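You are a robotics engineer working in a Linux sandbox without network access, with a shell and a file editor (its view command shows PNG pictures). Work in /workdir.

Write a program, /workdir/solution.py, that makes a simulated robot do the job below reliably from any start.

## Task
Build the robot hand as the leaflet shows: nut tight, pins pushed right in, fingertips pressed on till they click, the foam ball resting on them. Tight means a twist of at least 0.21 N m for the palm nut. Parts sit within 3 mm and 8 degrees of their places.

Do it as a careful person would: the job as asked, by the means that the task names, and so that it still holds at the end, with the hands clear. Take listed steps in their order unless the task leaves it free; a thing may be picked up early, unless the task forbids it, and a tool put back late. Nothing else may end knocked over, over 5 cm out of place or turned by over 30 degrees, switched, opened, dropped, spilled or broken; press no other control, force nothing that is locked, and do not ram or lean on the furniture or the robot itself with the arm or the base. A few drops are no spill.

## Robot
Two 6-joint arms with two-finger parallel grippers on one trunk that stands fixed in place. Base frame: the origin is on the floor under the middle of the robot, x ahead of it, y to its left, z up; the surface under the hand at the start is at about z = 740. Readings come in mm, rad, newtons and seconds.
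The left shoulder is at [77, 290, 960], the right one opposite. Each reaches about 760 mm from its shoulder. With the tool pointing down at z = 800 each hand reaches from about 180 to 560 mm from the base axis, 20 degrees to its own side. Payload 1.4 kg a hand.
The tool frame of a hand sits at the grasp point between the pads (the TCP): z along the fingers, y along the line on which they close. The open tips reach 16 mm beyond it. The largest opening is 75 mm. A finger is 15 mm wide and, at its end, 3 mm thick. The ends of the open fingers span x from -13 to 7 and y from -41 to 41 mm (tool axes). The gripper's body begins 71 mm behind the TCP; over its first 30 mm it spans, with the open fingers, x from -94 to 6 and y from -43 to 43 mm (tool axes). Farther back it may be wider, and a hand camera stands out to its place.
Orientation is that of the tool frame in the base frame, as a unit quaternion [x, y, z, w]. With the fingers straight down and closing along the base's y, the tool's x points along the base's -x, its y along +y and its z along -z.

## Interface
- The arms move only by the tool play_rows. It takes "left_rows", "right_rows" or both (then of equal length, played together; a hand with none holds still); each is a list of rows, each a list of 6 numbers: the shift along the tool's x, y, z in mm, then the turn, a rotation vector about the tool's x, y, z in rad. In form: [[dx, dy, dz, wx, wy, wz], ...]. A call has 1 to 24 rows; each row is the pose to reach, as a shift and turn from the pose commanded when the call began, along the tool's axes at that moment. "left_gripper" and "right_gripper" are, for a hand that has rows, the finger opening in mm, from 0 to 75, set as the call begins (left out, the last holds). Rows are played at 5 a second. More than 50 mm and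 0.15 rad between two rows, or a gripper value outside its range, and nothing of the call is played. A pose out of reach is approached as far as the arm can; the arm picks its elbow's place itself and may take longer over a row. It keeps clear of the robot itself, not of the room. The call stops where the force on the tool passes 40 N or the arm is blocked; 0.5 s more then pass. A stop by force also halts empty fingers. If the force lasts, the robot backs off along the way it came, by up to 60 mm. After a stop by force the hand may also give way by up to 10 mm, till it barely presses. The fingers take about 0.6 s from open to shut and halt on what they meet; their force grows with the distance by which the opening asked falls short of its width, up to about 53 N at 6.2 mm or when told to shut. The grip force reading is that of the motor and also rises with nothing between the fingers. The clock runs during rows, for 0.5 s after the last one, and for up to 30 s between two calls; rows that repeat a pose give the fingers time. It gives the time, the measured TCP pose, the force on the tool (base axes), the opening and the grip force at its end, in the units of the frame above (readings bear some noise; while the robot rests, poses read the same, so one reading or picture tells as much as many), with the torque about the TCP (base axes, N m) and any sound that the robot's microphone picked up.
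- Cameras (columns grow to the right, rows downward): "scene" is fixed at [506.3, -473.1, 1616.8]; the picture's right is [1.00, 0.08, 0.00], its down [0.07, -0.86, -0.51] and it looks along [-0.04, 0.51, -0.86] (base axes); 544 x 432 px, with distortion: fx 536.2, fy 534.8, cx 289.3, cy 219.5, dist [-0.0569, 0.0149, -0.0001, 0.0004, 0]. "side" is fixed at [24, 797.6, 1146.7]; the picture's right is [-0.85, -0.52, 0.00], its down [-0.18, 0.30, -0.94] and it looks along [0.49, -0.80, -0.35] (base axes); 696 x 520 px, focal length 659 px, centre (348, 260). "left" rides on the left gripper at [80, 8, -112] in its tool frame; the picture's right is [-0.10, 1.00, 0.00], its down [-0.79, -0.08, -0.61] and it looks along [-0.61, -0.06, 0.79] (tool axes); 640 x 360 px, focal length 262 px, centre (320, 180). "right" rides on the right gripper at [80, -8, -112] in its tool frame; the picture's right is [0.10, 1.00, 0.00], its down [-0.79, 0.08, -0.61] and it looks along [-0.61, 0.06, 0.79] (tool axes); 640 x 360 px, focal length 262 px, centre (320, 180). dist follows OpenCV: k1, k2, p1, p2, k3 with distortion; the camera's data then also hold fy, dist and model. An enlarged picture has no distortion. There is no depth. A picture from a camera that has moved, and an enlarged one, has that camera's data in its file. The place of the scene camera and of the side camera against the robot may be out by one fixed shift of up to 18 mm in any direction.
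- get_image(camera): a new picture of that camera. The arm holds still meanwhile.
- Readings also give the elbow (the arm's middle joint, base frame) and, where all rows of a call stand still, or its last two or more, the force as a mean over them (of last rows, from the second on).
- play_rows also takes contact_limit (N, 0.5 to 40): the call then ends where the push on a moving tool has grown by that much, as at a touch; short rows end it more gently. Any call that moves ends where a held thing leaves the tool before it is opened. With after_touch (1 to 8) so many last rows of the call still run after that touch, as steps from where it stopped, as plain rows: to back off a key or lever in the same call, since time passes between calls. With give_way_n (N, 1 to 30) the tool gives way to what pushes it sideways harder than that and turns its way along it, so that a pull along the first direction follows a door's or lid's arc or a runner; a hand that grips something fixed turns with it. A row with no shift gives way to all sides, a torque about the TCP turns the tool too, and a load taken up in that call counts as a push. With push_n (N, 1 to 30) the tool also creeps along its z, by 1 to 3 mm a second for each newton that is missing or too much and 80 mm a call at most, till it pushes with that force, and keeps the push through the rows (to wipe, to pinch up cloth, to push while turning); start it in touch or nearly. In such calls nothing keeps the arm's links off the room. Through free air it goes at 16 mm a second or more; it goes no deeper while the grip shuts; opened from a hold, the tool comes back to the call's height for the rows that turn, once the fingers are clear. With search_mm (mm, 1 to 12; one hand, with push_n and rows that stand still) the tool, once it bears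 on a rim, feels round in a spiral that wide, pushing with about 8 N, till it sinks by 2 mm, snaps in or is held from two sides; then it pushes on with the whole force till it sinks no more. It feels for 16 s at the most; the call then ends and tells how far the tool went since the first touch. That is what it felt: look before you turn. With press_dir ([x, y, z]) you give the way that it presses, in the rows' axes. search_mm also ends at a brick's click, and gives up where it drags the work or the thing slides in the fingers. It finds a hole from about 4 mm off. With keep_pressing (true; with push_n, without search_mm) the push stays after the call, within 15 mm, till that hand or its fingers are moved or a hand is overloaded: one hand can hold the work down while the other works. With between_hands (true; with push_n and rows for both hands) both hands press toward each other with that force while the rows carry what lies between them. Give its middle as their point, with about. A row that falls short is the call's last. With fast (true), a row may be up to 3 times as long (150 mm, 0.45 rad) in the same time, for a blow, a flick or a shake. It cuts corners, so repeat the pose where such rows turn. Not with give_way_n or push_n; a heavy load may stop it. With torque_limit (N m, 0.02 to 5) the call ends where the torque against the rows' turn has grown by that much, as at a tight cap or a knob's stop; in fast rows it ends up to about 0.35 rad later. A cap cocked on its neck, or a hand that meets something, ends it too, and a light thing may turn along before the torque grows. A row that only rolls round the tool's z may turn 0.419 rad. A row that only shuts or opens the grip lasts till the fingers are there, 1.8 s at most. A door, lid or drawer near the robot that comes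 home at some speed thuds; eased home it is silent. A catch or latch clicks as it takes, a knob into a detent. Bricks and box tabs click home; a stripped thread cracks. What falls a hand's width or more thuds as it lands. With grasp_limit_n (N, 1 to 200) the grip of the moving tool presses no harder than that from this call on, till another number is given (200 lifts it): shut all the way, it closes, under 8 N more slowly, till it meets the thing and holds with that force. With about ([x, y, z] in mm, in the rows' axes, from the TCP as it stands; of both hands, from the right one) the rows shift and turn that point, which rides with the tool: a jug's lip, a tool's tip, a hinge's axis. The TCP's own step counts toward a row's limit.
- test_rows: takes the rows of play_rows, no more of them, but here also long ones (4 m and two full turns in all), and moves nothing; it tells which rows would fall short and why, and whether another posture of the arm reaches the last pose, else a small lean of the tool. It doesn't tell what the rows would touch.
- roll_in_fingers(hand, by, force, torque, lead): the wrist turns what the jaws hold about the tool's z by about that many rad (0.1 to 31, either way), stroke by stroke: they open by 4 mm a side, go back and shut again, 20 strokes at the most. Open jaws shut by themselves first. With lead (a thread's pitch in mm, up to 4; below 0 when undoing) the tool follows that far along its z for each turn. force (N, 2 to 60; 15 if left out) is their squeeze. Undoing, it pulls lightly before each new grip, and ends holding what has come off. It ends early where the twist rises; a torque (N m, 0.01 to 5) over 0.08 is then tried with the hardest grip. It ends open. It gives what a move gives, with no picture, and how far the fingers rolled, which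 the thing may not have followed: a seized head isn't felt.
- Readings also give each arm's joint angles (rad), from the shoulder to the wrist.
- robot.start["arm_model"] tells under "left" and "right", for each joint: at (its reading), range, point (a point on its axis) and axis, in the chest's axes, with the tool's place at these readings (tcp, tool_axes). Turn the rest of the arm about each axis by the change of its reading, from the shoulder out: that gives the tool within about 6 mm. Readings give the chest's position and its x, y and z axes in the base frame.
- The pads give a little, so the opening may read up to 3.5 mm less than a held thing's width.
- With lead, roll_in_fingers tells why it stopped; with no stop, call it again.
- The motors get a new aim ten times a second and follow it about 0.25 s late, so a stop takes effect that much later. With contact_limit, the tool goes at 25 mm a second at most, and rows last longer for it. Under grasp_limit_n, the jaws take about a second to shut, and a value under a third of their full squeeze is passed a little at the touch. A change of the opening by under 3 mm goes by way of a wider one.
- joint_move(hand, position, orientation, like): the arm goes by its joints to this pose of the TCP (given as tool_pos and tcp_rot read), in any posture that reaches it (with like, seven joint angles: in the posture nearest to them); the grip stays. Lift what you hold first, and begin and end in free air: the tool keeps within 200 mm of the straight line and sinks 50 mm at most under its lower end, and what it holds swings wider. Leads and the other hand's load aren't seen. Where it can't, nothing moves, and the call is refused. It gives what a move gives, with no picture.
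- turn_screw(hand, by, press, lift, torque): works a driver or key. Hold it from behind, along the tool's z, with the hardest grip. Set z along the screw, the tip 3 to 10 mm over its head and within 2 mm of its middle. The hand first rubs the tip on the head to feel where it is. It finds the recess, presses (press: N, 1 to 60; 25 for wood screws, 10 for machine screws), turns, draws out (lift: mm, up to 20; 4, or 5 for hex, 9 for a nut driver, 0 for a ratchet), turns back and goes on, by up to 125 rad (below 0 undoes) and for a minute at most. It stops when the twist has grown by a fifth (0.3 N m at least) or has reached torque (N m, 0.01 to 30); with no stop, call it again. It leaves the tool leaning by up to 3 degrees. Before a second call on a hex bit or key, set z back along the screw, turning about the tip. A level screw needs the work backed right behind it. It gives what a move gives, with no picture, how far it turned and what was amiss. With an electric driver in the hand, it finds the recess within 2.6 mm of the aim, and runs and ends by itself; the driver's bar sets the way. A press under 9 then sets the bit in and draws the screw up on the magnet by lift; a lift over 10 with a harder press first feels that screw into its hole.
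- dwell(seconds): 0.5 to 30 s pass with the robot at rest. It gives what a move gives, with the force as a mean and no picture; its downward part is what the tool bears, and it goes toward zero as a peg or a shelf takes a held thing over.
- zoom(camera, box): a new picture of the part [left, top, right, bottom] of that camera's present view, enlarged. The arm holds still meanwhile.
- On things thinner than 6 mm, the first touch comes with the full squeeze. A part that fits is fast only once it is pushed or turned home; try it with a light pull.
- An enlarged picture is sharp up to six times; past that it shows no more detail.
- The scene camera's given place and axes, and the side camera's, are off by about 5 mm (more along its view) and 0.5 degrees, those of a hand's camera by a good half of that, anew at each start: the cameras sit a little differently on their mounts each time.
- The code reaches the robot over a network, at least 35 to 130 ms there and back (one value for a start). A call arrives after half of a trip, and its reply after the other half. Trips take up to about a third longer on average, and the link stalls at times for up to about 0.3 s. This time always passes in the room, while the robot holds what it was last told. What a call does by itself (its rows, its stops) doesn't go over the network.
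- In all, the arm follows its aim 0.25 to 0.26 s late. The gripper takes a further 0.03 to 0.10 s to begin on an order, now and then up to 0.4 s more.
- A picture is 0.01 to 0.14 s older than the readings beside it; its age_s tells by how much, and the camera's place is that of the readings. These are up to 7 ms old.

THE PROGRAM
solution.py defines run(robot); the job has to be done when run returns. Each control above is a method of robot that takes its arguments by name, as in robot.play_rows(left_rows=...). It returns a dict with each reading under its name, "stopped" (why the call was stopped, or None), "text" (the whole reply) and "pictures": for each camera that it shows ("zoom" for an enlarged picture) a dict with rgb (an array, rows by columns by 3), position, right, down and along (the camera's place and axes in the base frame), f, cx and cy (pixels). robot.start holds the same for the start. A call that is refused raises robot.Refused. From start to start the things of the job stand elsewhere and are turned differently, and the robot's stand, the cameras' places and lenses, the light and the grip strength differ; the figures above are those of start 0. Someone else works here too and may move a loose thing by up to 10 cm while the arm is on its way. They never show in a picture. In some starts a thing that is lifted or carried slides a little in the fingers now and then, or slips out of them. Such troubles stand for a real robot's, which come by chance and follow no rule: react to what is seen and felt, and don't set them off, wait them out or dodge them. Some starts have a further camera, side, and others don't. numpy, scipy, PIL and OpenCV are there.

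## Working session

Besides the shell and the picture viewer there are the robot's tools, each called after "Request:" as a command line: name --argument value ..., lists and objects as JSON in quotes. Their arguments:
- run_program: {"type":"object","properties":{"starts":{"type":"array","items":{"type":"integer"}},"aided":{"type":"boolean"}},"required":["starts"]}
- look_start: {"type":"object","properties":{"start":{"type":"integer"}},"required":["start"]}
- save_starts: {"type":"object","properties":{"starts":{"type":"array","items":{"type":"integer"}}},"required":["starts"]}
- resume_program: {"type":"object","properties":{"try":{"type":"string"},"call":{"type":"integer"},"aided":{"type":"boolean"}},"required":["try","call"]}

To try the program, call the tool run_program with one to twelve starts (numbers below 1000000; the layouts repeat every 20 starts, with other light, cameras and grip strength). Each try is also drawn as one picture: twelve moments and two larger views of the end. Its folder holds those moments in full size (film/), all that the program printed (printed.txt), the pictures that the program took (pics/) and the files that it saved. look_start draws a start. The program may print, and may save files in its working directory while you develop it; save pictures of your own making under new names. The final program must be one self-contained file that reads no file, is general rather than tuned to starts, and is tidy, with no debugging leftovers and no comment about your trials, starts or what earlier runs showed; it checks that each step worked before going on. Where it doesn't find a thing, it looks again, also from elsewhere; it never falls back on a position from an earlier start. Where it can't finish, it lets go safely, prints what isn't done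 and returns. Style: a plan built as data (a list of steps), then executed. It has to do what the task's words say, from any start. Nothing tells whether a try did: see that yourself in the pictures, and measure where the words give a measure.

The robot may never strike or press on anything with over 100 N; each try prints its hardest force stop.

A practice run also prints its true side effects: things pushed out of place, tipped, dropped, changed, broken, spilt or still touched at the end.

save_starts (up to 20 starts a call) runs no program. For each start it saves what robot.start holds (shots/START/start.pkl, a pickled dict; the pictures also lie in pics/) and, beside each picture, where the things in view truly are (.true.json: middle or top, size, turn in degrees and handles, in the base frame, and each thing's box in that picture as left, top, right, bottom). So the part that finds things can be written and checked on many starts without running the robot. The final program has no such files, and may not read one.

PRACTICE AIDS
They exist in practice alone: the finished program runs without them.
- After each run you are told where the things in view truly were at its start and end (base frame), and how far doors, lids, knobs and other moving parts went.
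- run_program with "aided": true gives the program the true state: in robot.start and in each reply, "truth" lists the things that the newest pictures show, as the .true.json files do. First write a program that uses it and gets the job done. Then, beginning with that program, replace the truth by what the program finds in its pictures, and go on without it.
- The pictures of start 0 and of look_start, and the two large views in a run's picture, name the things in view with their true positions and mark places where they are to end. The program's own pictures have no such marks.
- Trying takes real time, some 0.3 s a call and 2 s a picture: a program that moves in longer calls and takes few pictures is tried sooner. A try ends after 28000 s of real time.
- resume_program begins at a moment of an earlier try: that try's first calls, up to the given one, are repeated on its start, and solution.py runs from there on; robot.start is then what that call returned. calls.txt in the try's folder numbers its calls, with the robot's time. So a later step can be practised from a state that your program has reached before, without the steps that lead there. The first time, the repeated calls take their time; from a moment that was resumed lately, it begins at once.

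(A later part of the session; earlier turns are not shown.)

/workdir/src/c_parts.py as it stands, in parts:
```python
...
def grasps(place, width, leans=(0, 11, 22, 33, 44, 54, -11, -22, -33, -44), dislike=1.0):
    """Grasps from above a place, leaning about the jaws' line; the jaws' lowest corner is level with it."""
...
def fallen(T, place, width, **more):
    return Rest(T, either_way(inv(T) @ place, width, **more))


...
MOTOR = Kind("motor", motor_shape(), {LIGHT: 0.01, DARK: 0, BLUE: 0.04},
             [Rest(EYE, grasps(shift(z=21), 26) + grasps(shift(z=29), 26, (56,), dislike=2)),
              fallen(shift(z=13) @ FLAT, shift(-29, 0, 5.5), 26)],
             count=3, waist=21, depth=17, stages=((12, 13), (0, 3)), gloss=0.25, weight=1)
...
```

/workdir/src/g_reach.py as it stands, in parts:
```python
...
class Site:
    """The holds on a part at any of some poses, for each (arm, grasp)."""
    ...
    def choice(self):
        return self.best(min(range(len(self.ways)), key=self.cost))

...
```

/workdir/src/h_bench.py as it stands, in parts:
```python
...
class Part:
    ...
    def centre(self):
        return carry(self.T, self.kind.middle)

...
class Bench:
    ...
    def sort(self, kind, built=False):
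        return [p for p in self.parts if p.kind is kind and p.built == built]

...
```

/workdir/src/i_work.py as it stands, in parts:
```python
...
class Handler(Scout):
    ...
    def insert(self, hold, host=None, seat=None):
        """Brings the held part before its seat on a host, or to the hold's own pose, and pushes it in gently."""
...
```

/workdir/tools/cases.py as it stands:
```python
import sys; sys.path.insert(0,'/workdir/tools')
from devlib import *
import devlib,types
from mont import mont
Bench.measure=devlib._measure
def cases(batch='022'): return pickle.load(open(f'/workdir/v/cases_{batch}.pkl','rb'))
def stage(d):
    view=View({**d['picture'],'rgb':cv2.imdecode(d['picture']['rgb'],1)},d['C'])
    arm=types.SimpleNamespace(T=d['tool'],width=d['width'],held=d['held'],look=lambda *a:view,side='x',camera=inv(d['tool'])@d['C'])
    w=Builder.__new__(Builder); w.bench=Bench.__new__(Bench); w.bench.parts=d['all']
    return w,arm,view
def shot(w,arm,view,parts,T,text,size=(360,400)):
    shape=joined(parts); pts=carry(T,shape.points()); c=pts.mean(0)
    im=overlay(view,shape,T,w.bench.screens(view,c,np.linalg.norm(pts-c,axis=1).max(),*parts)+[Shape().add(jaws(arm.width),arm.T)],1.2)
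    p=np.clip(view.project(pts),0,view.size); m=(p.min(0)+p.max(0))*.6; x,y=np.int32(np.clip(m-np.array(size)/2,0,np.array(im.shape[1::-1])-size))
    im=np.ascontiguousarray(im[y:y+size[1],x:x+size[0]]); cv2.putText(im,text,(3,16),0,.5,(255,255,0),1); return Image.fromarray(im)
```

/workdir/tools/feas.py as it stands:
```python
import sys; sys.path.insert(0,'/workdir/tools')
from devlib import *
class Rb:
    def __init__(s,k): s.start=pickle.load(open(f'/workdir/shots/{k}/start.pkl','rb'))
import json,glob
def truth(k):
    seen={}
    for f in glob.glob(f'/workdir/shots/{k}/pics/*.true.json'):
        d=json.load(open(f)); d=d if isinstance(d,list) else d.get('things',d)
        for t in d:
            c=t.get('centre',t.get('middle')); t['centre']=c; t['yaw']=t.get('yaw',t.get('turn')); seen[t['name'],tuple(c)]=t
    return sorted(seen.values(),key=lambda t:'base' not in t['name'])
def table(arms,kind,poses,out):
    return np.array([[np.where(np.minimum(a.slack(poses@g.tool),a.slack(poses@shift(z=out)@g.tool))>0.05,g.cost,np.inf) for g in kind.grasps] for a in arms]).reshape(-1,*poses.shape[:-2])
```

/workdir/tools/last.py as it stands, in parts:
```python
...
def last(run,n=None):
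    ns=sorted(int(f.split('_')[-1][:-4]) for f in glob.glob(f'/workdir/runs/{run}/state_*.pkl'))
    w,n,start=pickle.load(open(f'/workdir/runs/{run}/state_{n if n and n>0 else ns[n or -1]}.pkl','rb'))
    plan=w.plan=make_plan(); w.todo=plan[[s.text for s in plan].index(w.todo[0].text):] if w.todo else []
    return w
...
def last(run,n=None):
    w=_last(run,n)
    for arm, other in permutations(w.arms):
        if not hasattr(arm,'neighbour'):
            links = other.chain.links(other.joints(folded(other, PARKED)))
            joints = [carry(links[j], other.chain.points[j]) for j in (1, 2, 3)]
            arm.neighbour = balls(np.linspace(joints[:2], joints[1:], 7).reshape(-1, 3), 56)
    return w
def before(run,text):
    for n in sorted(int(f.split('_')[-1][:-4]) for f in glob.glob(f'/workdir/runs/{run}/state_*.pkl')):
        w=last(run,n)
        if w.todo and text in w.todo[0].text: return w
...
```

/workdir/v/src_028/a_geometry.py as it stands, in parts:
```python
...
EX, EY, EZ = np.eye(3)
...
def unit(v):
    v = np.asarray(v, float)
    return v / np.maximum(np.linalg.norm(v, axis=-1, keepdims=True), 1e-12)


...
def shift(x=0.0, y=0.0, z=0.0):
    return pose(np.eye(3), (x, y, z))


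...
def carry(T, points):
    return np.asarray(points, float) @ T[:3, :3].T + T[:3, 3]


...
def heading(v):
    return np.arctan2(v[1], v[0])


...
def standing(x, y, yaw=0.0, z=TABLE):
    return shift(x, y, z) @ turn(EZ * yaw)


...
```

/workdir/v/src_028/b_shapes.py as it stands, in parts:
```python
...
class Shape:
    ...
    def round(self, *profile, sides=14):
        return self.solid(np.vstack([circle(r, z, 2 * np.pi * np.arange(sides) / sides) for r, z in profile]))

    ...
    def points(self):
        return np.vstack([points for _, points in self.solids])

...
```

```bash
cd /workdir; ls runs/030_start81/fit/*.jpg | wc -l; ls runs/030_start81/ ; cat tools/last.py; cat tools/devlib.py | head -30; cat tools/dev.py; ls -d runs/*_start21 runs/*_start41 runs/*_start61; grep -h "drawn" runs/*_start21/dev.txt runs/*_start41/dev.txt runs/*_start61/dev.txt | cut -c1-100
```

```text
74
calls.txt
dev.txt
film
film.png
fit
pics
printed.txt
replies.pkl
replies.txt
solution.py
state_23.pkl
state_67.pkl
import sys; sys.path.insert(0,'/workdir/tools')
import devlib
from feas import *
np.set_printoptions(precision=2)
def last(run,n=None):
    ns=sorted(int(f.split('_')[-1][:-4]) for f in glob.glob(f'/workdir/runs/{run}/state_*.pkl'))
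    w,n,start=pickle.load(open(f'/workdir/runs/{run}/state_{n if n and n>0 else ns[n or -1]}.pkl','rb'))
    plan=w.plan=make_plan(); w.todo=plan[[s.text for s in plan].index(w.todo[0].text):] if w.todo else []
    return w
_last=last
def last(run,n=None):
    w=_last(run,n)
    for arm, other in permutations(w.arms):
        if not hasattr(arm,'neighbour'):
            links = other.chain.links(other.joints(folded(other, PARKED)))
            joints = [carry(links[j], other.chain.points[j]) for j in (1, 2, 3)]
            arm.neighbour = balls(np.linspace(joints[:2], joints[1:], 7).reshape(-1, 3), 56)
    return w
def before(run,text):
    for n in sorted(int(f.split('_')[-1][:-4]) for f in glob.glob(f'/workdir/runs/{run}/state_*.pkl')):
        w=last(run,n)
        if w.todo and text in w.todo[0].text: return w
_last2=last
def last(run,n=None):
    w=_last2(run,n)
    if not hasattr(w.bench,'area'): w.bench.area=np.ones(GRID.shape[:2],bool)
    return w
import glob,os
os.environ.setdefault('OMP_NUM_THREADS','1')
for _f in sorted(glob.glob('/workdir/src/[a-y]_*.py'))+['/workdir/tools/dev.py']:
    exec(compile(open(_f).read(),_f,'exec'))
"""development helpers: exec'd after devlib in the same namespace"""
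import pickle,time,os
from PIL import Image
np.set_printoptions(suppress=True,linewidth=200,precision=1)
def truth_parts(truth):
    out=[]
    for t in truth:
        c=t['centre']; n=t['name']; y=t['yaw']*DEG
        if 'base' in n: out.append(Part(BASE,standing(*c[:2],y+90*DEG)))
        elif 'plate' in n: out.append(Part(PLATE,standing(*c[:2],y+90*DEG)@shift(-11.3)))
        elif 'motor' in n: out.append(Part(MOTOR,standing(*c[:2])))
        elif 'nut' in n: out.append(Part(NUT,standing(*c[:2])))
        elif 'robot finger' in n: out.append(Part(FINGER,standing(*c[:2],y,795.4)@turn(-EY*2*DEG)@shift(9.2,0,-47.5)))
        elif 'pin' in n: out.append(Part(PIN,standing(*c[:2],y+90*DEG)@shift(-6)@PIN.rests[0]))
        elif 'fingertip' in n: out.append(Part(TIP,standing(*c[:2])))
        elif 'ball' in n: out.append(Part(BALL,standing(*c[:2])))
    return out
def rd(T):
    r=to_row(T); r[3:]/=DEG; return r
def overlay(view,shape,T,screens,up=1.5):
    im=cv2.resize(view.rgb,None,fx=up,fy=up,interpolation=cv2.INTER_CUBIC)
    tr=Trace(view,shape,T,screens,most=700)
    if len(tr.points):
        tr.seek(4); m,t=tr.misses(T,max(1,0.3*view.scale(T[:3,3])))
        for p,tt in zip(tr.pixels,t): cv2.circle(im,tuple(np.round(((p+.5)*up-.5)*16).astype(int).tolist()),12,(0,255,0) if tt>.3 else (255,0,255),-1,cv2.LINE_AA,4)
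    return im
FITS=[0]; LOGF=[None]
def dlog(*a):
    if LOGF[0] is None: LOGF[0]=open('dev.txt','w',buffering=1)
    print(*a,file=LOGF[0])
_measure=Bench.measure
KEEP=[True]
def measure(self,arm,view,parts,prior,*a,**k):
    f=_measure(self,arm,view,parts,prior,*a,**k); FITS[0]+=1
    part=parts[0]; shape=joined(parts); pts=carry(f.T,shape.points()); c=pts.mean(0)
    scr=self.screens(view,c,np.linalg.norm(pts-c,axis=1).max(),*parts)+[Shape().add(jaws(arm.width),arm.T)]
    if KEEP[0]:
        os.makedirs('fit',exist_ok=True); im=overlay(view,shape,f.T,scr); cv2.putText(im,f'{FITS[0]} {f.score:.2f}',(5,25),0,.8,(255,255,0),2); Image.fromarray(im).save(f'fit/{FITS[0]:03d}.jpg',quality=85)
        pickle.dump(dict(call=arm.robot.n,f=view.f,centre=view.centre,C=view.T,tool=arm.T,width=arm.width,held=arm.held,parts=parts,all=self.parts,prior=prior,fit=f,args=(a,k)),open(f'fit/{FITS[0]:03d}.pkl','wb'))
    d=carry(f.T,part.kind.middle)-carry(prior.T,part.kind.middle)
    dlog(f'  fit {FITS[0]} c{arm.robot.n} t={arm.reply["clock"]:.0f} {arm.side[0]} {part.kind.name}{"*" if part is arm.held else ""}{"+%d"%(len(parts)-1) if len(parts)>1 else ""} s={f.score:.2f} n={f.length:.0f} d={d} r={rd(f.T@inv(prior.T))[3:]} z={f.T[2,3]-TABLE:.1f} tilt={f.T[:2,2]/DEG}')
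    return f
Bench.measure=measure
import copyreg
KINDS_BY_NAME={k.name:k for k in (BASE,MOTOR,PLATE,NUT,FINGER,PIN,TIP,BALL)}
def _kind(n): return KINDS_BY_NAME[n]
copyreg.pickle(Kind,lambda k:(_kind,(k.name,)))
def _none(): return None
class Counting:
    def __init__(s,robot,n=0): s.r=robot; s.n=n; s.start=robot.start; s.Refused=robot.Refused; s.truth=None; s.pics=0; s.log=open('replies.txt','w',buffering=1); s.rec=open('replies.pkl','wb',buffering=0); pickle.dump(robot.start,s.rec)
    def __reduce__(s): return (_none,())
    def __getattr__(s,name):
        f=getattr(s.r,name)
        def call(**k):
            s.n+=1; r=f(**k); s.truth=r.get('truth',s.truth); s.pics+=bool(r.get('pictures'))
            extra={a:b for a,b in r.items() if not a.startswith(('left_','right_','chest')) and a not in('stopped','text','clock','pictures','truth','taken') and 'stop' not in a and 'joints allow' not in a and 'of its own' not in a}
            if extra or r.get('stopped'): dlog('   call',s.n,name,r.get('stopped'),extra)
            print(f'#{s.n} {name}',r['text'],file=s.log)
            pickle.dump((name,k,{**r,'pictures':{c:{**p,'rgb':cv2.imencode('.png',np.uint8(p['rgb']))[1]} for c,p in r.get('pictures',{}).items()}}),s.rec)
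            if r.get('clock',0)>LIMIT[0]: print('TIME LIMIT'); raise Enough
            return r
        return call
LIMIT=[2600]
def save(w,tag):
    pickle.dump((w,w.robot.n,w.robot.start),open(f'state_{w.robot.n}.pkl','wb')); dlog('=== saved',tag,w.robot.n)
def load(robot,path):
    w,n,start=pickle.load(open('/workdir/runs/'+path,'rb')); w.robot=Counting(robot,n); w.robot.start=start
    for a in w.arms: a.robot=w.robot
    for arm, other in permutations(w.arms):
        if not hasattr(arm,'neighbour'):
            links = other.chain.links(other.joints(folded(other, PARKED)))
            joints = [carry(links[j], other.chain.points[j]) for j in (1, 2, 3)]
            arm.neighbour = balls(np.linspace(joints[:2], joints[1:], 7).reshape(-1, 3), 56)
    if not hasattr(w.bench,'area'): w.bench.area=np.ones(GRID.shape[:2],bool)
    plan=w.plan=make_plan(); w.todo=plan[[s.text for s in plan].index(w.todo[0].text):]
    return w
def _logged(cls,name,text):
    f=getattr(cls,name)
    def g(self,*a,**k):
        r=f(self,*a,**k); dlog(' ',name,text(self,r,*a)); return r
    setattr(cls,name,g)
def _hold(h): return f'{h.arm.side[0]} lean {-np.arcsin((h.T@h.grasp.tool)[2,0])/DEG:.0f} open {h.opening:.0f} cost {h.cost:.2f}'
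_logged(Handler,'pick',lambda s,r,p,h:f'{p.kind.name} {_hold(h)} w={h.arm.width} at {h.T[:2,3]}')
_logged(Handler,'put_down',lambda s,r,h:f'{_hold(h)} at {h.T[:2,3]} yaw {heading(h.T[:3,0])/DEG:.0f}')
_logged(Handler,'insert',lambda s,r,h,*a:f'{_hold(h)} load={h.arm.load[:3]} F={h.arm.reply[h.arm.side+"_wrist_force"]}')
_logged(Handler,'press',lambda s,r,a,tool,out,aim,least:f'c{a.robot.n} aim {aim} {r} at {(a.T-tool)[:3,3]@out:.1f} side={np.cross(out,np.cross((a.T-tool)[:3,3],out))} push {np.linalg.norm(a.load):.1f} F={a.reply[a.side+"_wrist_force"]}')
_logged(Scout,'inspect',lambda s,r,a,p,h:f'{p.kind.name} {r:.2f}')
_route=route
def route(arm,goal,shape,cloud,*a):
    p=_route(arm,goal,shape,cloud,*a); rm=[room(arm,shape,arm.true(q),cloud) for q in p]
    if min(rm)<min(8,rm[0]-2,rm[-1]-2): dlog('   tight route',np.round(rm).astype(int).tolist())
    return p
class Enough(BaseException): pass
def dev_run(robot,state=None,until=None,first=None):
    import traceback
    w=load(robot,state) if state else Builder(Counting(robot),make_plan())
    t0=time.process_time()
    class Todo(list):
        def __reduce__(s): return (list,(list(s),))
        def __getitem__(s,i):
            r=list.__getitem__(s,i)
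            if isinstance(i,slice):
                w.todo=Todo(r); save(w,f'after {list.__getitem__(s,0).text} t={max(a.reply["clock"] for a in w.arms):.0f} cpu={time.process_time()-t0:.0f}')
                if until and until in list.__getitem__(s,0).text: raise Enough
                return w.todo
            return r
    w.todo=Todo(w.todo); rec=Builder.recover
    def recover(self,sb): dlog('!!! setback',sb,' < '.join(f.name for f in traceback.extract_tb(sb.__traceback__)[::-1])); return rec(self,sb)
    Builder.recover=recover
    try:
        if first: first(w)
        sb=w.work()
    except Enough: return
    if w.todo:
        print('FAILED at',w.todo[0].text)
        for action in (w.recover,w.withdraw):
            with suppress(Setback,robot.Refused): action(sb)
    else: print('built')
def simulate_drops(plan):
    """plan: {kind name: (nth sweep with it in the jaws, share of the way)}"""
    sweep=Arm.sweep; count={}
    def dropping(self,path,opening=None):
        if self.held:
            k=self.held.kind.name; count[k]=count.get(k,0)+1
            if k in plan and count[k]==plan[k][0]:
                cut=int(len(path)*plan[k][1]); dlog('### simulated drop',k,cut,len(path))
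                if cut: sweep(self,path[:cut])
                dlog('### at',(self.T@self.grip.T)[:3,3])
                sweep(self,path[cut:cut+3],self.width+8); self.set_jaws(0)
                raise Setback(f'simulated drop')
        sweep(self,path,opening)
    Arm.sweep=dropping
runs/013_start21
runs/024_start41
runs/025_start41
runs/029_start61
!!! setback the motor had to be drawn within reach draw_in < unblock < fetch < put_aside < set_base 
!!! setback the motor had to be drawn within reach draw_in < unblock < fetch < put_aside < set_base 
!!! setback the motor had to be drawn within reach draw_in < unblock < fetch < put_aside < set_base 
!!! setback the motor had to be drawn within reach draw_in < unblock < fetch < put_aside < set_base 
!!! setback the motor had to be drawn within reach draw_in < unblock < fetch < put_aside < set_base 
!!! setback the motor had to be drawn within reach draw_in < unblock < fetch < put_aside < set_base 
```

View /workdir/runs/030_start81/film.png

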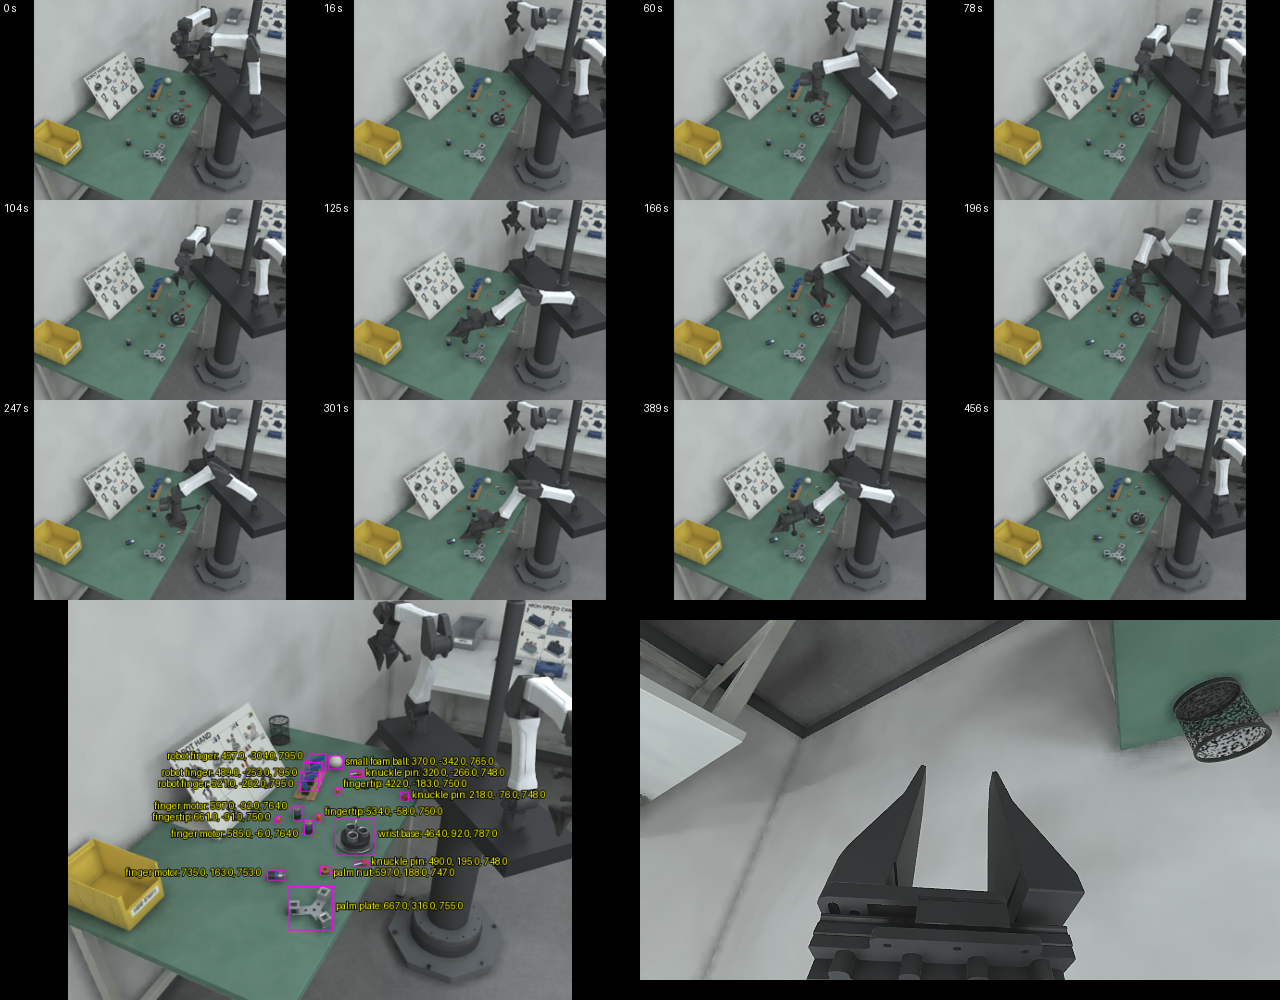

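```bash
cd /workdir; grep -h "motor" runs/025_start41/dev.txt | head -22 | cut -c1-150; echo; grep -h "motor" runs/030_start81/dev.txt | head -40 | cut -c1-150
```

```text
  fit 43 c73 t=120 l motor s=0.76 n=283 d=[ 0.9 -2.8 -1.1] r=[-0.5 -0.8  5.2] z=-0.6 tilt=[-0.5  0.8]
  fit 44 c75 t=122 l motor s=0.75 n=275 d=[ 0.6 -0.9  0.2] r=[ 0.1 -0.  -0.6] z=-0.4 tilt=[-0.5  0.7]
!!! setback the motor had to be drawn within reach draw_in < unblock < fetch < put_aside < set_base < work
  fit 54 c150 t=237 l motor s=0.66 n=295 d=[-2.9 -2.4  1.2] r=[ 0.1  0.3 -0.7] z=11.3 tilt=[-53.9  19.4]
  fit 55 c152 t=238 l motor s=0.71 n=290 d=[-0.2 -0.9  0.1] r=[-0. -0. -0.] z=11.4 tilt=[-53.9  19.4]
!!! setback the motor had to be drawn within reach draw_in < unblock < fetch < put_aside < set_base < work
  fit 100 c246 t=380 r motor s=0.78 n=287 d=[ 0.6 -3.3  0.5] r=[ 0.5 -1.3 -3.9] z=-0.1 tilt=[-0.5 -0.2]
  fit 101 c249 t=382 r motor s=0.76 n=271 d=[ 0.4 -0.3  0.1] r=[ 0.1 -0.3  0.1] z=-0.0 tilt=[-0.8 -0.3]
  pick motor r lean 32 open 46 cost 0.17 w=24.9 at [601.9 -79.9]
  fit 102 c259 t=394 r motor* s=0.75 n=236 d=[-0.   0.8  0.2] r=[0.5 0.1 0. ] z=75.9 tilt=[ 0.3 -0.3]
  fit 103 c259 t=394 r motor* s=0.75 n=236 d=[-0.   0.8  0.2] r=[0.5 0.1 0.1] z=75.9 tilt=[ 0.3 -0.3]
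  fit 105 c262 t=396 r motor* s=0.71 n=236 d=[-0.  -0.1  0. ] r=[-0.  0.  0.] z=61.6 tilt=[-0.3 -0.6]
  fit 106 c262 t=396 r motor* s=0.71 n=236 d=[-0.  -0.1  0. ] r=[-0.  0.  0.] z=61.6 tilt=[-0.3 -0.6]
  fit 108 c271 t=404 r motor* s=0.75 n=174 d=[ 0.  -0.4  0.1] r=[-0.2 -0.  -0. ] z=29.8 tilt=[ 0.1 -0.1]
  fit 109 c271 t=404 r motor* s=0.75 n=175 d=[ 0.  -0.4  0.1] r=[-0.3 -0.  -0. ] z=29.8 tilt=[0.1 0. ]
  fit 111 c277 t=413 r motor s=0.75 n=230 d=[-0.2 -0.3  0.1] r=[ 1.4 -1.   0. ] z=30.3 tilt=[-1.1 -1.5]
  fit 112 c277 t=413 r motor s=0.74 n=230 d=[-0.3 -0.4 -1.7] r=[ 1.5 -1.1  0. ] z=30.5 tilt=[-1.1 -1.6]
  fit 113 c277 t=413 r motor s=0.30 n=235 d=[-0.8 -1.  -0.3] r=[ 2.7 -0.9 -0. ] z=33.9 tilt=[-0.9 -2.8]
  fit 114 c277 t=413 r motor s=0.29 n=239 d=[-0.3 -0.6  0.5] r=[ 2.6 -2.  -0. ] z=36.8 tilt=[-2.1 -2.7]
  fit 115 c277 t=413 r motor s=0.29 n=232 d=[ 0.7  1.1 -0.8] r=[-2.8  2.7  0. ] z=37.5 tilt=[2.7 2.7]
  fit 116 c277 t=413 r motor s=0.29 n=234 d=[ 0.5  0.9 -2.4] r=[-2.5  2.9  0. ] z=37.9 tilt=[2.8 2.4]
  fit 117 c277 t=413 r motor s=0.28 n=237 d=[ 0.3  0.5 -3.8] r=[-1.8  2.7  0.2] z=38.5 tilt=[2.6 1.7]

  fit 43 c73 t=124 l motor s=0.82 n=282 d=[-1.1 -2.3 -0.8] r=[-0.4 -0.4 -3.6] z=-0.8 tilt=[-0.3  0.9]
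  fit 44 c76 t=126 l motor s=0.80 n=275 d=[ 0.8  3.2 -0. ] r=[ 0.   0.  -1.7] z=-0.9 tilt=[-0.2  0.8]
!!! setback the motor had to be dragged within reach drag < unblock < fetch < put_aside < set_base < work
  fit 57 c162 t=254 l motor s=0.66 n=272 d=[-0.8 -0.2 -0.3] r=[-0.1  1.2 -1.4] z=11.8 tilt=[-57.2  -3.6]
  fit 58 c162 t=254 l motor s=0.44 n=233 d=[-0.3  0.8  0.7] r=[-0.1  0.8 -0.8] z=13.3 tilt=[57.2  2.9]
  fit 59 c164 t=255 l motor s=0.66 n=264 d=[0.4 0.2 0.2] r=[0.  0.3 0.1] z=11.9 tilt=[-57.2  -3.7]
!!! setback the motor had to be dragged within reach drag < unblock < fetch < put_aside < set_base < work
  fit 60 c182 t=287 l motor s=0.63 n=270 d=[-1.7 -2.9  0.1] r=[-0.1  0.6 -1.4] z=11.1 tilt=[-57.2  -3.8]
  fit 61 c182 t=287 l motor s=0.42 n=233 d=[-0.3  0.9  0.8] r=[-0.1  0.7 -0.8] z=12.7 tilt=[57.2  3. ]
  fit 62 c185 t=289 l motor s=0.66 n=265 d=[0.1 0.8 0.3] r=[0.  0.3 0.3] z=11.3 tilt=[-57.1  -4.1]
!!! setback the motor had to be dragged within reach drag < unblock < fetch < put_aside < set_base < work
  fit 63 c203 t=321 l motor s=0.65 n=283 d=[-1.5 -3.8 -0.7] r=[-0.2  1.4 -1.5] z=11.3 tilt=[-57.1  -4.4]
  fit 64 c203 t=321 l motor s=0.44 n=225 d=[-0.5  0.8  1. ] r=[-0.1  0.5 -0.6] z=13.0 tilt=[57.2  3.7]
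  fit 65 c205 t=322 l motor s=0.70 n=278 d=[ 0.4  0.9 -0. ] r=[ 0.  -0.1  0.2] z=11.3 tilt=[-57.1  -4.6]
!!! setback the motor had to be dragged within reach drag < unblock < fetch < put_aside < set_base < work
  fit 66 c223 t=355 l motor s=0.65 n=283 d=[-0.8 -3.4 -1.2] r=[-0.1  1.2 -1.3] z=10.9 tilt=[-57.1  -5.2]
  fit 67 c223 t=355 l motor s=0.45 n=226 d=[-0.5  0.8  0.9] r=[-0.1  0.6 -0.7] z=12.5 tilt=[57.1  4.5]
  fit 68 c225 t=356 l motor s=0.70 n=277 d=[ 0.  -0.3 -0.5] r=[-0.  0. -0.] z=10.4 tilt=[-57.1  -5.2]
!!! setback the motor had to be dragged within reach drag < unblock < fetch < put_aside < set_base < work
  fit 69 c243 t=389 l motor s=0.68 n=283 d=[-1.1 -3.  -0.9] r=[-0.1  0.9 -1.4] z=11.3 tilt=[-57.1  -4.8]
  fit 70 c243 t=389 l motor s=0.48 n=226 d=[-0.5  0.8  0.9] r=[-0.1  0.6 -0.6] z=12.8 tilt=[57.1  4.2]
  fit 71 c246 t=392 l motor s=0.70 n=278 d=[ 0.3  0.9 -0.4] r=[-0.   0.2  0.2] z=10.8 tilt=[-57.1  -5. ]
!!! setback the motor had to be dragged within reach drag < unblock < fetch < put_aside < set_base < work
  fit 72 c263 t=424 l motor s=0.70 n=296 d=[-2.7 -3.  -0. ] r=[ 0.   0.4 -1.2] z=11.0 tilt=[-56.7   8.2]
  fit 73 c263 t=424 l motor s=0.48 n=220 d=[-0.6  0.8  0.9] r=[ 0.   0.6 -0.5] z=12.7 tilt=[56.6 -8.6]
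  fit 74 c266 t=426 l motor s=0.75 n=290 d=[0.3 0.4 0.3] r=[-0.  -0.1  0.1] z=11.3 tilt=[-56.7   8.1]
!!! setback the motor had to be dragged within reach drag < unblock < fetch < put_aside < set_base < work
```

```bash
cd /workdir; cat tools/rep.py; python tools/rep.py 030_start81 left 160 171; python tools/rep.py 030_start81 left 184 191;  echo; python tools/rep.py 025_start41 left 150 159; cat tools/one.py
```

```text
import re,sys
run,side,a,b=sys.argv[1],sys.argv[2],int(sys.argv[3]),int(sys.argv[4])
for x in ('\n'+open(f'/workdir/runs/{run}/replies.txt').read()).split('\n#')[1:]:
    n=int(x.split()[0])
    if a<=n<=b:
        known=('left','right','chest','stops so','clock')
        print(n,x.split()[1],*[m for key in('clock',side+'_tool_pos',side+'_wrist_force',side+'_torque',side+'_grip_width') for m in re.findall(key+': (.*)',x)],*([l[:90] for l in x.split('\n')[1:] if l and not l.startswith(known)] if 'zoom' not in x[:12] else []))
160 play_rows 252.7 [793.2, 185.3, 814.3] [-1.3, 0.1, 0.7] [0.01, 0.04, 0.03] 0.0
161 play_rows 253.5 [793.3, 185.2, 814.8] [-0.4, -0.4, 0.2] [-0.01, 0.02, 0.03] 0.0
162 zoom
163 play_rows 254.7 [793.7, 186.5, 792.3] [-5.2, 1.1, 2.1] [0.0, 0.02, 0.02] 0.0
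164 zoom
165 play_rows 256.0 [792.8, 186.0, 773.5] [-5.6, 1.1, 2.4] [-0.02, -0.04, 0.04] 0.0
166 play_rows 256.9 [792.7, 184.8, 773.6] [-3.3, 0.6, 1.3] [0.01, 0.0, 0.01] 0.0
167 play_rows 257.7 [794.0, 186.4, 770.9] [-2.0, 1.0, 0.5] [-0.01, -0.03, 0.0] 0.0
168 play_rows 259.2 [792.7, 186.8, 767.7] [-5.4, 0.0, 3.8] [0.0, -0.07, 0.02] 0.0
169 play_rows 264.6 [724.4, 163.8, 745.1] [2.3, -0.6, -0.1] [0.02, 0.05, 0.02] 0.0
170 play_rows 265.8 [724.4, 165.3, 745.1] [0.7, -0.1, -0.8] [0.0, -0.01, 0.01] 0.0
171 play_rows 266.6 [724.3, 165.2, 744.8] [-0.5, 0.7, 0.4] [0.0, -0.01, -0.01] 0.0
184 play_rows 289.1 [789.8, 182.5, 791.3] [-0.7, 0.7, 0.6] [-0.02, 0.03, 0.02] 0.0
185 zoom
186 play_rows 290.2 [787.5, 183.2, 769.6] [0.4, -0.3, 0.7] [-0.02, 0.01, -0.01] 0.0
187 play_rows 291.1 [790.1, 185.5, 771.8] [-1.1, -0.4, 0.3] [0.02, 0.01, 0.0] 0.0
188 play_rows 291.9 [790.2, 183.9, 771.8] [-0.7, -0.3, -0.1] [0.03, -0.03, 0.03] 0.0
189 play_rows 292.7 [790.0, 183.8, 771.4] [-2.4, -0.2, 0.9] [0.01, -0.02, 0.03] 0.0
190 play_rows 294.1 [787.8, 182.8, 767.8] [0.1, -0.7, 3.2] [-0.03, 0.01, -0.03] 0.0
191 play_rows 299.5 [716.3, 160.7, 744.5] [1.2, 0.2, -0.5] [-0.02, 0.01, -0.03] 0.0

150 zoom
151 play_rows 238.5 [794.4, 184.3, 790.9] [-0.4, -0.2, 0.0] [0.0, 0.03, 0.01] 0.0
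152 zoom
153 play_rows 239.7 [793.6, 184.5, 772.7] [-1.8, 0.4, 0.6] [0.0, 0.02, 0.01] 0.0
154 play_rows 240.5 [794.8, 183.7, 772.7] [-1.4, 0.1, 0.2] [-0.05, 0.0, 0.03] 0.0
155 play_rows 241.3 [794.8, 182.2, 770.6] [-3.2, -0.1, 1.0] [-0.01, -0.01, 0.0] 0.0
156 play_rows 242.8 [793.4, 180.5, 768.5] [-0.7, 0.7, 1.2] [-0.04, -0.04, 0.02] 0.0
157 play_rows 248.2 [727.7, 190.1, 767.3] [1.3, -1.1, 1.9] [-0.04, -0.02, 0.01] 0.0
158 play_rows 249.4 [727.9, 189.7, 768.6] [1.6, -0.3, -0.4] [-0.01, -0.03, -0.01] 0.0
159 play_rows 250.2 [728.2, 190.5, 768.1] [0.0, -0.4, -0.8] [0.02, 0.0, -0.01] 0.0
"""one saved fit of a run with its picture"""
import sys; sys.path.insert(0,'/workdir/tools')
from cases import *
_R={}
def replies(run):
    if run not in _R:
        out=[]
        with open(f'/workdir/runs/{run}/replies.pkl','rb') as h:
            try:
                while True: out.append(pickle.load(h))
            except EOFError: pass
        _R.clear(); _R[run]=out
    return _R[run]
def one(run,n):
    d=pickle.load(open(f'/workdir/runs/{run}/fit/{n:03d}.pkl','rb'))
    first=int(open(f'/workdir/runs/{run}/replies.txt').readline().split()[0][1:])
    d['picture']=list(replies(run)[d['call']-first+1][2]['pictures'].values())[0]
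    return (d,*stage(d))
```

```bash
cd /workdir; grep -n "def motor_shape" -A6 src/c_parts.py; grep -n "def gripper" -B22 -A8 src/c_parts.py; cat > /tmp/r.py <<'E'
import sys; sys.path.insert(0,'/workdir/tools')
from last import *
w=last('030_start81'); arm=w.arms[0]
print(arm.chain.low,arm.chain.high,arm.chain.foot, arm.chain.wrist)
rest=MOTOR.rests[1]
for name,gs in [('now',rest.grasps)]+[(f'{x} {h} {l}',fallen(rest.T,shift(-x,0,h),26,leans=(l,)).grasps) for x in (29,36) for h in (5.5,9) for l in (40,44,46,48,50)]:
    out=[]
    for yaw in (-30,-15,0,15,30):
        best=0
        for r in range(600,760,4):
            place=arm.chain.foot+r*np.array([1,0])
            T=standing(*place,yaw*DEG)@shift(*-carry(rest.T,MOTOR.middle)[:2])@rest.T
            s=Site([(arm,g) for g in gs],T[None],EZ*60,np.array([[0,-900,900,1.]]))
            if s.choice(): best=r
        out.append(best)
    print(name,out, T[:3,2])
E
python /tmp/r.py
```

```text
21:def motor_shape():
22-    shape = Shape().lathe((13, 0.55), (13, 41.35)).lathe((2.95, 42.1), (2.95, 47.7), (1.8, 49))
23-    return shape.rings((13, 0.55), (13.27, 20.8), (13.27, 27), (13, 29.8), (13, 41.35), (2.95, 42.1), (1.8, 49))
24-
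25-
26-def plate_shape():
27-    half, thick, top = 14.5, 7.2, 30.8
67-    outer = [(5.49, 2.97, JAW_TIP), (5.99, 7.56, -12.4), (6.07, 21.63, -46.1)]
68-    rear = [(-6.18, 0, JAW_TIP), (-26.7, 0.5, -9.4), (-45.6, 2.1, -29.4)]
69-    shape = Shape().line(*outer).line(outer[0], inner[0], *rear)
70-    shape.solid(inner[:2] + outer[:2] + rear[:2] + [(-6.18, 2.97, JAW_TIP), (-26.7, 6, -9.4)])
71-    shape.solid(inner[1:] + outer[1:] + rear[1:] + [(-45.6, 14, -29.4), (-26.7, 6, -9.4), (-45.6, 21.6, -51.4)])
72-    return shape.solid([rear[2], (-45.6, 14, -29.4), inner[2], outer[2], *corners((-94, 6), (3.3, 21.6), (-62, -71))])
73-
74-
75-def wrist_shape():
76-    """The gripper's body, the camera on its stick and the wrist."""
77-    shape = Shape().solid(corners((-94, 6), (-44, 44), (-101, -71))).solid(corners((-5, 85), (-14, 14), (-131, -116)))
78-    shape.solid(carry(shift(80, 0, -112) @ turn(-EY * 38 * DEG), corners((-14, 14), (-22, 22), (-28, 0))))
79-    return shape.add(Shape().round((42, -101), (42, -200), sides=8), shift(-44))
80-
81-
82-JAW, WRIST, MIRROR = jaw_shape(), wrist_shape(), np.diag([1.0, -1, 1, 1])
83-
84-
85-def jaws(opening):
86-    return Shape().add(JAW, shift(0, opening / 2)).add(JAW, shift(0, -opening / 2) @ MIRROR)
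87-
88-
89:def gripper(opening):
90-    return jaws(opening).add(WRIST)
91-
92-
93-@dataclass(eq=False)
94-class Grasp:
95-    """The tool's pose in the part's frame, the part's width there, and how little the grasp is liked.
96-
97-    The jaws come and go square to their closing line, except in a skew grasp, which they leave along their own axis.
[-2.58 -1.54  0.03 -1.54  0.03 -2.06] [3.02 2.06 3.05 1.54 3.11 2.06] [ 60.1 299.9] [ -43.96    0.08 -166.3 ]
now [684, 700, 708, 700, 684] [-0.87 -0.5   0.  ]
29 5.5 40 [636, 648, 652, 648, 636] [-0.87 -0.5   0.  ]
29 5.5 44 [648, 664, 672, 664, 648] [-0.87 -0.5   0.  ]
29 5.5 46 [656, 672, 676, 672, 656] [-0.87 -0.5   0.  ]
29 5.5 48 [664, 680, 684, 680, 664] [-0.87 -0.5   0.  ]
29 5.5 50 [672, 688, 692, 688, 668] [-0.87 -0.5   0.  ]
29 9 40 [636, 648, 652, 648, 636] [-0.87 -0.5   0.  ]
29 9 44 [648, 664, 668, 664, 648] [-0.87 -0.5   0.  ]
29 9 46 [656, 672, 676, 672, 656] [-0.87 -0.5   0.  ]
29 9 48 [664, 680, 684, 680, 664] [-0.87 -0.5   0.  ]
29 9 50 [672, 688, 692, 688, 668] [-0.87 -0.5   0.  ]
36 5.5 40 [640, 656, 660, 656, 640] [-0.87 -0.5   0.  ]
36 5.5 44 [656, 672, 676, 672, 656] [-0.87 -0.5   0.  ]
36 5.5 46 [664, 680, 684, 680, 660] [-0.87 -0.5   0.  ]
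36 5.5 48 [668, 688, 692, 688, 668] [-0.87 -0.5   0.  ]
36 5.5 50 [676, 696, 700, 692, 676] [-0.87 -0.5   0.  ]
36 9 40 [640, 656, 660, 656, 640] [-0.87 -0.5   0.  ]
36 9 44 [656, 672, 676, 672, 656] [-0.87 -0.5   0.  ]
36 9 46 [664, 680, 684, 680, 660] [-0.87 -0.5   0.  ]
36 9 48 [668, 688, 692, 688, 668] [-0.87 -0.5   0.  ]
36 9 50 [676, 692, 700, 692, 676] [-0.87 -0.5   0.  ]
```

```bash
cd /workdir; cat > /tmp/r.py <<'E'
import sys; sys.path.insert(0,'/workdir/tools')
from last import *
for run in ('030_start81','030_start101','025_start41','029_start61'):
  w=last(run,-0) if 0 else before(run,'stand the wrist'); arm=w.arms[0]
  m=max(w.bench.sort(MOTOR),key=lambda p:p.centre[0]); d=m.centre[:2]-arm.chain.foot; print(run,m.centre,np.linalg.norm(d),arm.errors[12:15]); d=unit(d)
  for h in (21,29,33):
    out=[]
    for l in (54,56,58,60,62,64,66,68,70):
        gs=grasps(shift(z=h),26,(l,))
        best=0
        for r in range(680,780,3):
            T=standing(*arm.chain.foot+r*d,heading(d))
            s=Site([(arm,g) for g in gs],T@MOTOR.turns,EZ*60,np.array([[0,-900,900,1.]]))
            if s.choice(): best=r
        out.append((l,best,round(float(carry(gs[0].tool,WRIST.points())[:,2].min()))))
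    print(h,out)
E
python /tmp/r.py; grep -n "def slack" -A8 src/a_geometry.py
```

```text
030_start81 [804.74 190.27 764.8 ] 752.6661370392331 [ 2.33  3.84 -1.41]
21 [(54, 701, 21), (56, 707, 15), (58, 716, 9), (60, 722, 3), (62, 0, -3), (64, 0, -9), (66, 0, -15), (68, 0, -21), (70, 0, -27)]
29 [(54, 701, 29), (56, 707, 23), (58, 713, 17), (60, 722, 11), (62, 728, 5), (64, 0, -1), (66, 0, -7), (68, 0, -13), (70, 0, -19)]
33 [(54, 701, 33), (56, 707, 27), (58, 713, 21), (60, 719, 15), (62, 725, 9), (64, 731, 3), (66, 0, -3), (68, 0, -9), (70, 0, -15)]
030_start101 [802.63 198.95 765.44] 749.4765744200337 [ 0.7   8.1  -0.88]
21 [(54, 701, 21), (56, 707, 15), (58, 713, 9), (60, 719, 3), (62, 0, -3), (64, 0, -9), (66, 0, -15), (68, 0, -21), (70, 0, -27)]
29 [(54, 698, 29), (56, 707, 23), (58, 713, 17), (60, 719, 11), (62, 725, 5), (64, 0, -1), (66, 0, -7), (68, 0, -13), (70, 0, -19)]
33 [(54, 698, 33), (56, 704, 27), (58, 713, 21), (60, 719, 15), (62, 725, 9), (64, 731, 3), (66, 0, -3), (68, 0, -9), (70, 0, -15)]
025_start41 [800.38 201.01 765.28] 746.9803295267046 [-0.86  7.12 -1.2 ]
21 [(54, 698, 21), (56, 704, 15), (58, 713, 9), (60, 719, 3), (62, 0, -3), (64, 0, -9), (66, 0, -15), (68, 0, -21), (70, 0, -27)]
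29 [(54, 698, 29), (56, 704, 23), (58, 710, 17), (60, 716, 11), (62, 722, 5), (64, 0, -1), (66, 0, -7), (68, 0, -13), (70, 0, -19)]
33 [(54, 698, 33), (56, 704, 27), (58, 710, 21), (60, 716, 15), (62, 722, 9), (64, 728, 3), (66, 0, -3), (68, 0, -9), (70, 0, -15)]
029_start61 [822.19 193.56 764.55] 769.5713846017856 [18.66 -1.58 -1.85]
21 [(54, 719, 21), (56, 725, 15), (58, 731, 9), (60, 737, 3), (62, 0, -3), (64, 0, -9), (66, 0, -15), (68, 0, -21), (70, 0, -27)]
29 [(54, 719, 29), (56, 725, 23), (58, 731, 17), (60, 737, 11), (62, 743, 5), (64, 0, -1), (66, 0, -7), (68, 0, -13), (70, 0, -19)]
33 [(54, 716, 33), (56, 725, 27), (58, 731, 21), (60, 737, 15), (62, 743, 9), (64, 749, 3), (66, 0, -3), (68, 0, -9), (70, 0, -15)]
161:    def slack(self, q):
162-        """The least angle that any joint has left; below zero it is out of reach."""
163-        room = np.minimum(q - self.low, self.high - q)
164-        room[..., 2] -= 0.48
165-        return np.nan_to_num(room.min(-1), nan=-1.0)
```

```bash
cd /workdir; for r in 77 60 64; do echo == $r; grep -v "  fit" runs/030_start$r/dev.txt | sed -n '/after put the third finger/,/after push the third/p' | grep -v "press\|inspect" | cut -c1-230 | head -24; done; echo == 72; grep -v "  fit" runs/030_start72/dev.txt | sed -n '/after count the/,/after stand/p' | cut -c1-230
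```

```text
== 77
=== saved after put the third finger on the palm plate t=795 cpu=73 521
!!! setback no clear way for the right arm route < route < fly < travel < reach_for < pick < g < fetch < mount < work
!!! setback no clear way for the right arm route < route < fly < travel < reach_for < pick < g < fetch < mount < work
!!! setback no clear way for the right arm route < route < fly < travel < reach_for < pick < g < fetch < mount < work
!!! setback no clear way for the right arm route < route < fly < travel < reach_for < pick < g < fetch < mount < work
!!! setback no clear way for the right arm route < route < fly < travel < reach_for < pick < g < fetch < mount < work
!!! setback no clear way for the right arm route < route < fly < travel < reach_for < pick < g < fetch < mount < work
!!! setback no clear way for the right arm route < route < fly < travel < reach_for < pick < g < fetch < mount < work
== 60
=== saved after put the third finger on the palm plate t=841 cpu=89 574
   tight route [30, 29, 29, 25, 25, 28, 28, 29, 30, 30, 23, 15, 4, -1, 2, 2]
   call 575 play_rows None {'right hand out of reach, approached as far as the arm can': "row 15 (row 15: the arm would meet the robot's body; short by 4.0 mm and 0.0 rad)"}
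!!! setback the right arm fell short play < sweep < fly < travel < reach_for < pick < g < fetch < mount < work
  pick pin r lean -11 open 38 cost 0.20 w=17.1 at [ 306.3 -146.1]
  insert r lean -11 open 38 cost 0.56 load=[ 1.6 -2.3  0. ] F=[-1.0, 3.4, -1.3]
=== saved after put the first pin on the palm plate t=892 cpu=99 610
=== saved after push the first pin right in t=922 cpu=100 625
!!! setback no clear way for the right arm route < route < fly < travel < reach_for < pick < g < fetch < mount < work
!!! setback no clear way for the right arm route < route < fly < travel < reach_for < pick < g < fetch < mount < work
!!! setback no clear way for the right arm route < route < fly < travel < reach_for < pick < g < fetch < mount < work
!!! setback no clear way for the right arm route < route < fly < travel < reach_for < pick < g < fetch < mount < work
  pick pin l lean -11 open 38 cost 0.05 w=17.1 at [281.5 -69.3]
  put_down l lean -11 open 38 cost 0.33 at [ 292.9 -117. ] yaw 180
  pick pin l lean -0 open 38 cost 0.03 w=17.1 at [ 294.4 -116.5]
  insert l lean 1 open 38 cost 0.31 load=[ 1.2  2.5 -0. ] F=[-2.1, -1.5, -1.7]
=== saved after put the second pin on the palm plate t=1053 cpu=159 688
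=== saved after push the second pin right in t=1071 cpu=160 700
  pick pin r lean 11 open 38 cost 0.09 w=17.1 at [ 364.5 -117.1]
  put_down r lean 11 open 38 cost 0.11 at [ 347.  -101.2] yaw 60
  pick pin l lean -0 open 38 cost 0.03 w=17.1 at [ 347.6 -102.2]
  insert l lean 0 open 38 cost 0.28 load=[-2.8 -0.2  0. ] F=[1.5, 0.5, -2.5]
=== saved after put the third pin on the palm plate t=1168 cpu=170 762
=== saved after push the third pin right in t=1186 cpu=171 773
== 64
=== saved after put the third finger on the palm plate t=932 cpu=81 605
   call 606 play_rows None {'right hand out of reach, approached as far as the arm can': "row 24 (row 24: the arm would meet the robot's body; short by 4.0 mm and 0.0 rad)"}
!!! setback the right arm fell short play < sweep < fly < travel < reach_for < pick < g < fetch < mount < work
  pick pin r lean -0 open 38 cost 0.39 w=17.1 at [ 284.8 -112.9]
  insert r lean 1 open 38 cost 0.59 load=[ 1.  -2.6 -0. ] F=[-0.3, 2.6, -0.8]
=== saved after put the first pin on the palm plate t=989 cpu=88 645
=== saved after push the first pin right in t=1020 cpu=89 659
  pick pin r lean -1 open 38 cost 0.02 w=17.1 at [349.  -95.1]
  put_down r lean -0 open 38 cost 0.01 at [ 347.  -101.2] yaw 60
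  pick pin l lean -0 open 38 cost 0.03 w=17.1 at [ 348.5 -100.6]
  insert l lean 1 open 38 cost 0.32 load=[1.8 2.2 0. ] F=[-0.7, -3.6, 0.2]
=== saved after put the second pin on the palm plate t=1137 cpu=96 738
=== saved after push the second pin right in t=1169 cpu=97 755
  pick pin r lean -0 open 38 cost 0.00 w=17.1 at [ 345.2 -182.7]
  put_down r lean -0 open 38 cost 0.09 at [ 347.  -101.2] yaw 60
  pick pin l lean -0 open 38 cost 0.03 w=17.1 at [ 347.5 -103.7]
  insert l lean 0 open 38 cost 0.28 load=[-2.8  0.4 -0. ] F=[2.2, -1.3, -1.9]
=== saved after put the third pin on the palm plate t=1259 cpu=103 818
=== saved after push the third pin right in t=1278 cpu=103 830
=== saved after put the third fingertip on the third finger t=1453 cpu=145 933
  pick foam ball r lean 22 open 70 cost 0.07 w=49.2 at [ 489.6 -157.5]
  insert r lean 22 open 70 cost 0.07 load=[-0.   0.  -0.7] F=[-0.1, -0.4, 1.1]
=== saved after put the foam ball on the palm plate t=1505 cpu=147 970
=== saved after take the hands away t=1513 cpu=147 972
== 72
=== saved after count the parts t=96 cpu=23 64
  pick wrist base l lean 34 open 28 cost 0.18 w=7.6 at [498.9 273.5]
   call 77 play_rows stopped in row 19 (left hand): the arm was blocked; the commanded pose is now the measured one {}
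!!! setback the left arm stopped in row 19 (left hand): the arm was blocked; the commanded pose is now the measured one play < sweep < fly < travel < put_down < g < fetch < set_base < work
  put_down l lean 34 open 28 cost 0.19 at [497. 282.] yaw -30
  pick wrist base l lean 34 open 28 cost 0.18 w=7.6 at [492.1 285.5]
   call 101 play_rows stopped in row 19 (left hand): the arm was blocked; the commanded pose is now the measured one {}
!!! setback the left arm stopped in row 19 (left hand): the arm was blocked; the commanded pose is now the measured one play < sweep < fly < travel < put_down < g < fetch < set_base < work
  put_down l lean 34 open 28 cost 0.19 at [497. 282.] yaw -30
  pick wrist base l lean 34 open 28 cost 0.21 w=7.6 at [492.  285.9]
   call 126 play_rows stopped in row 17 (left hand): the arm was blocked; the commanded pose is now the measured one {}
!!! setback the left arm stopped in row 17 (left hand): the arm was blocked; the commanded pose is now the measured one play < sweep < fly < travel < put_down < g < fetch < set_base < work
  put_down l lean 34 open 28 cost 0.18 at [497. 282.] yaw -60
  pick wrist base l lean -0 open 28 cost 0.00 w=7.6 at [501.1 278.9]
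  put_down l lean -0 open 28 cost 0.00 at [392. 198.] yaw -60
!!! setback the wrist base is not where it was sight < reach_for < pick < g < fetch < set_base < work
  pick pin l lean 11 open 38 cost 0.09 w=16.9 at [418.2 -15.2]
  put_down l lean 11 open 38 cost 0.17 at [344.8 -72. ] yaw -30
  pick pin r lean -22 open 38 cost 0.30 w=16.9 at [236.6  70.7]
  put_down r lean -22 open 38 cost 0.20 at [245.   24.1] yaw 90
  pick pin l lean -21 open 38 cost 0.27 w=16.9 at [256.  -26.4]
  put_down l lean -22 open 38 cost 0.24 at [260.1 -75. ] yaw 0
  pick fingertip l lean 11 open 36 cost 0.02 w=14.8 at [442.  76.]
  put_down l lean 11 open 36 cost 0.15 at [539.  93.] yaw -75
  pick fingertip l lean 0 open 36 cost 0.00 w=14.8 at [351.8  36.4]
  put_down l lean -0 open 36 cost 0.10 at [287. -33.] yaw -60
  pick wrist base l lean 0 open 28 cost 0.00 w=7.6 at [470.1 180.1]
  put_down l lean -0 open 28 cost 0.01 at [392.  72.] yaw -17
=== saved after stand the wrist base within reach t=455 cpu=68 287
```

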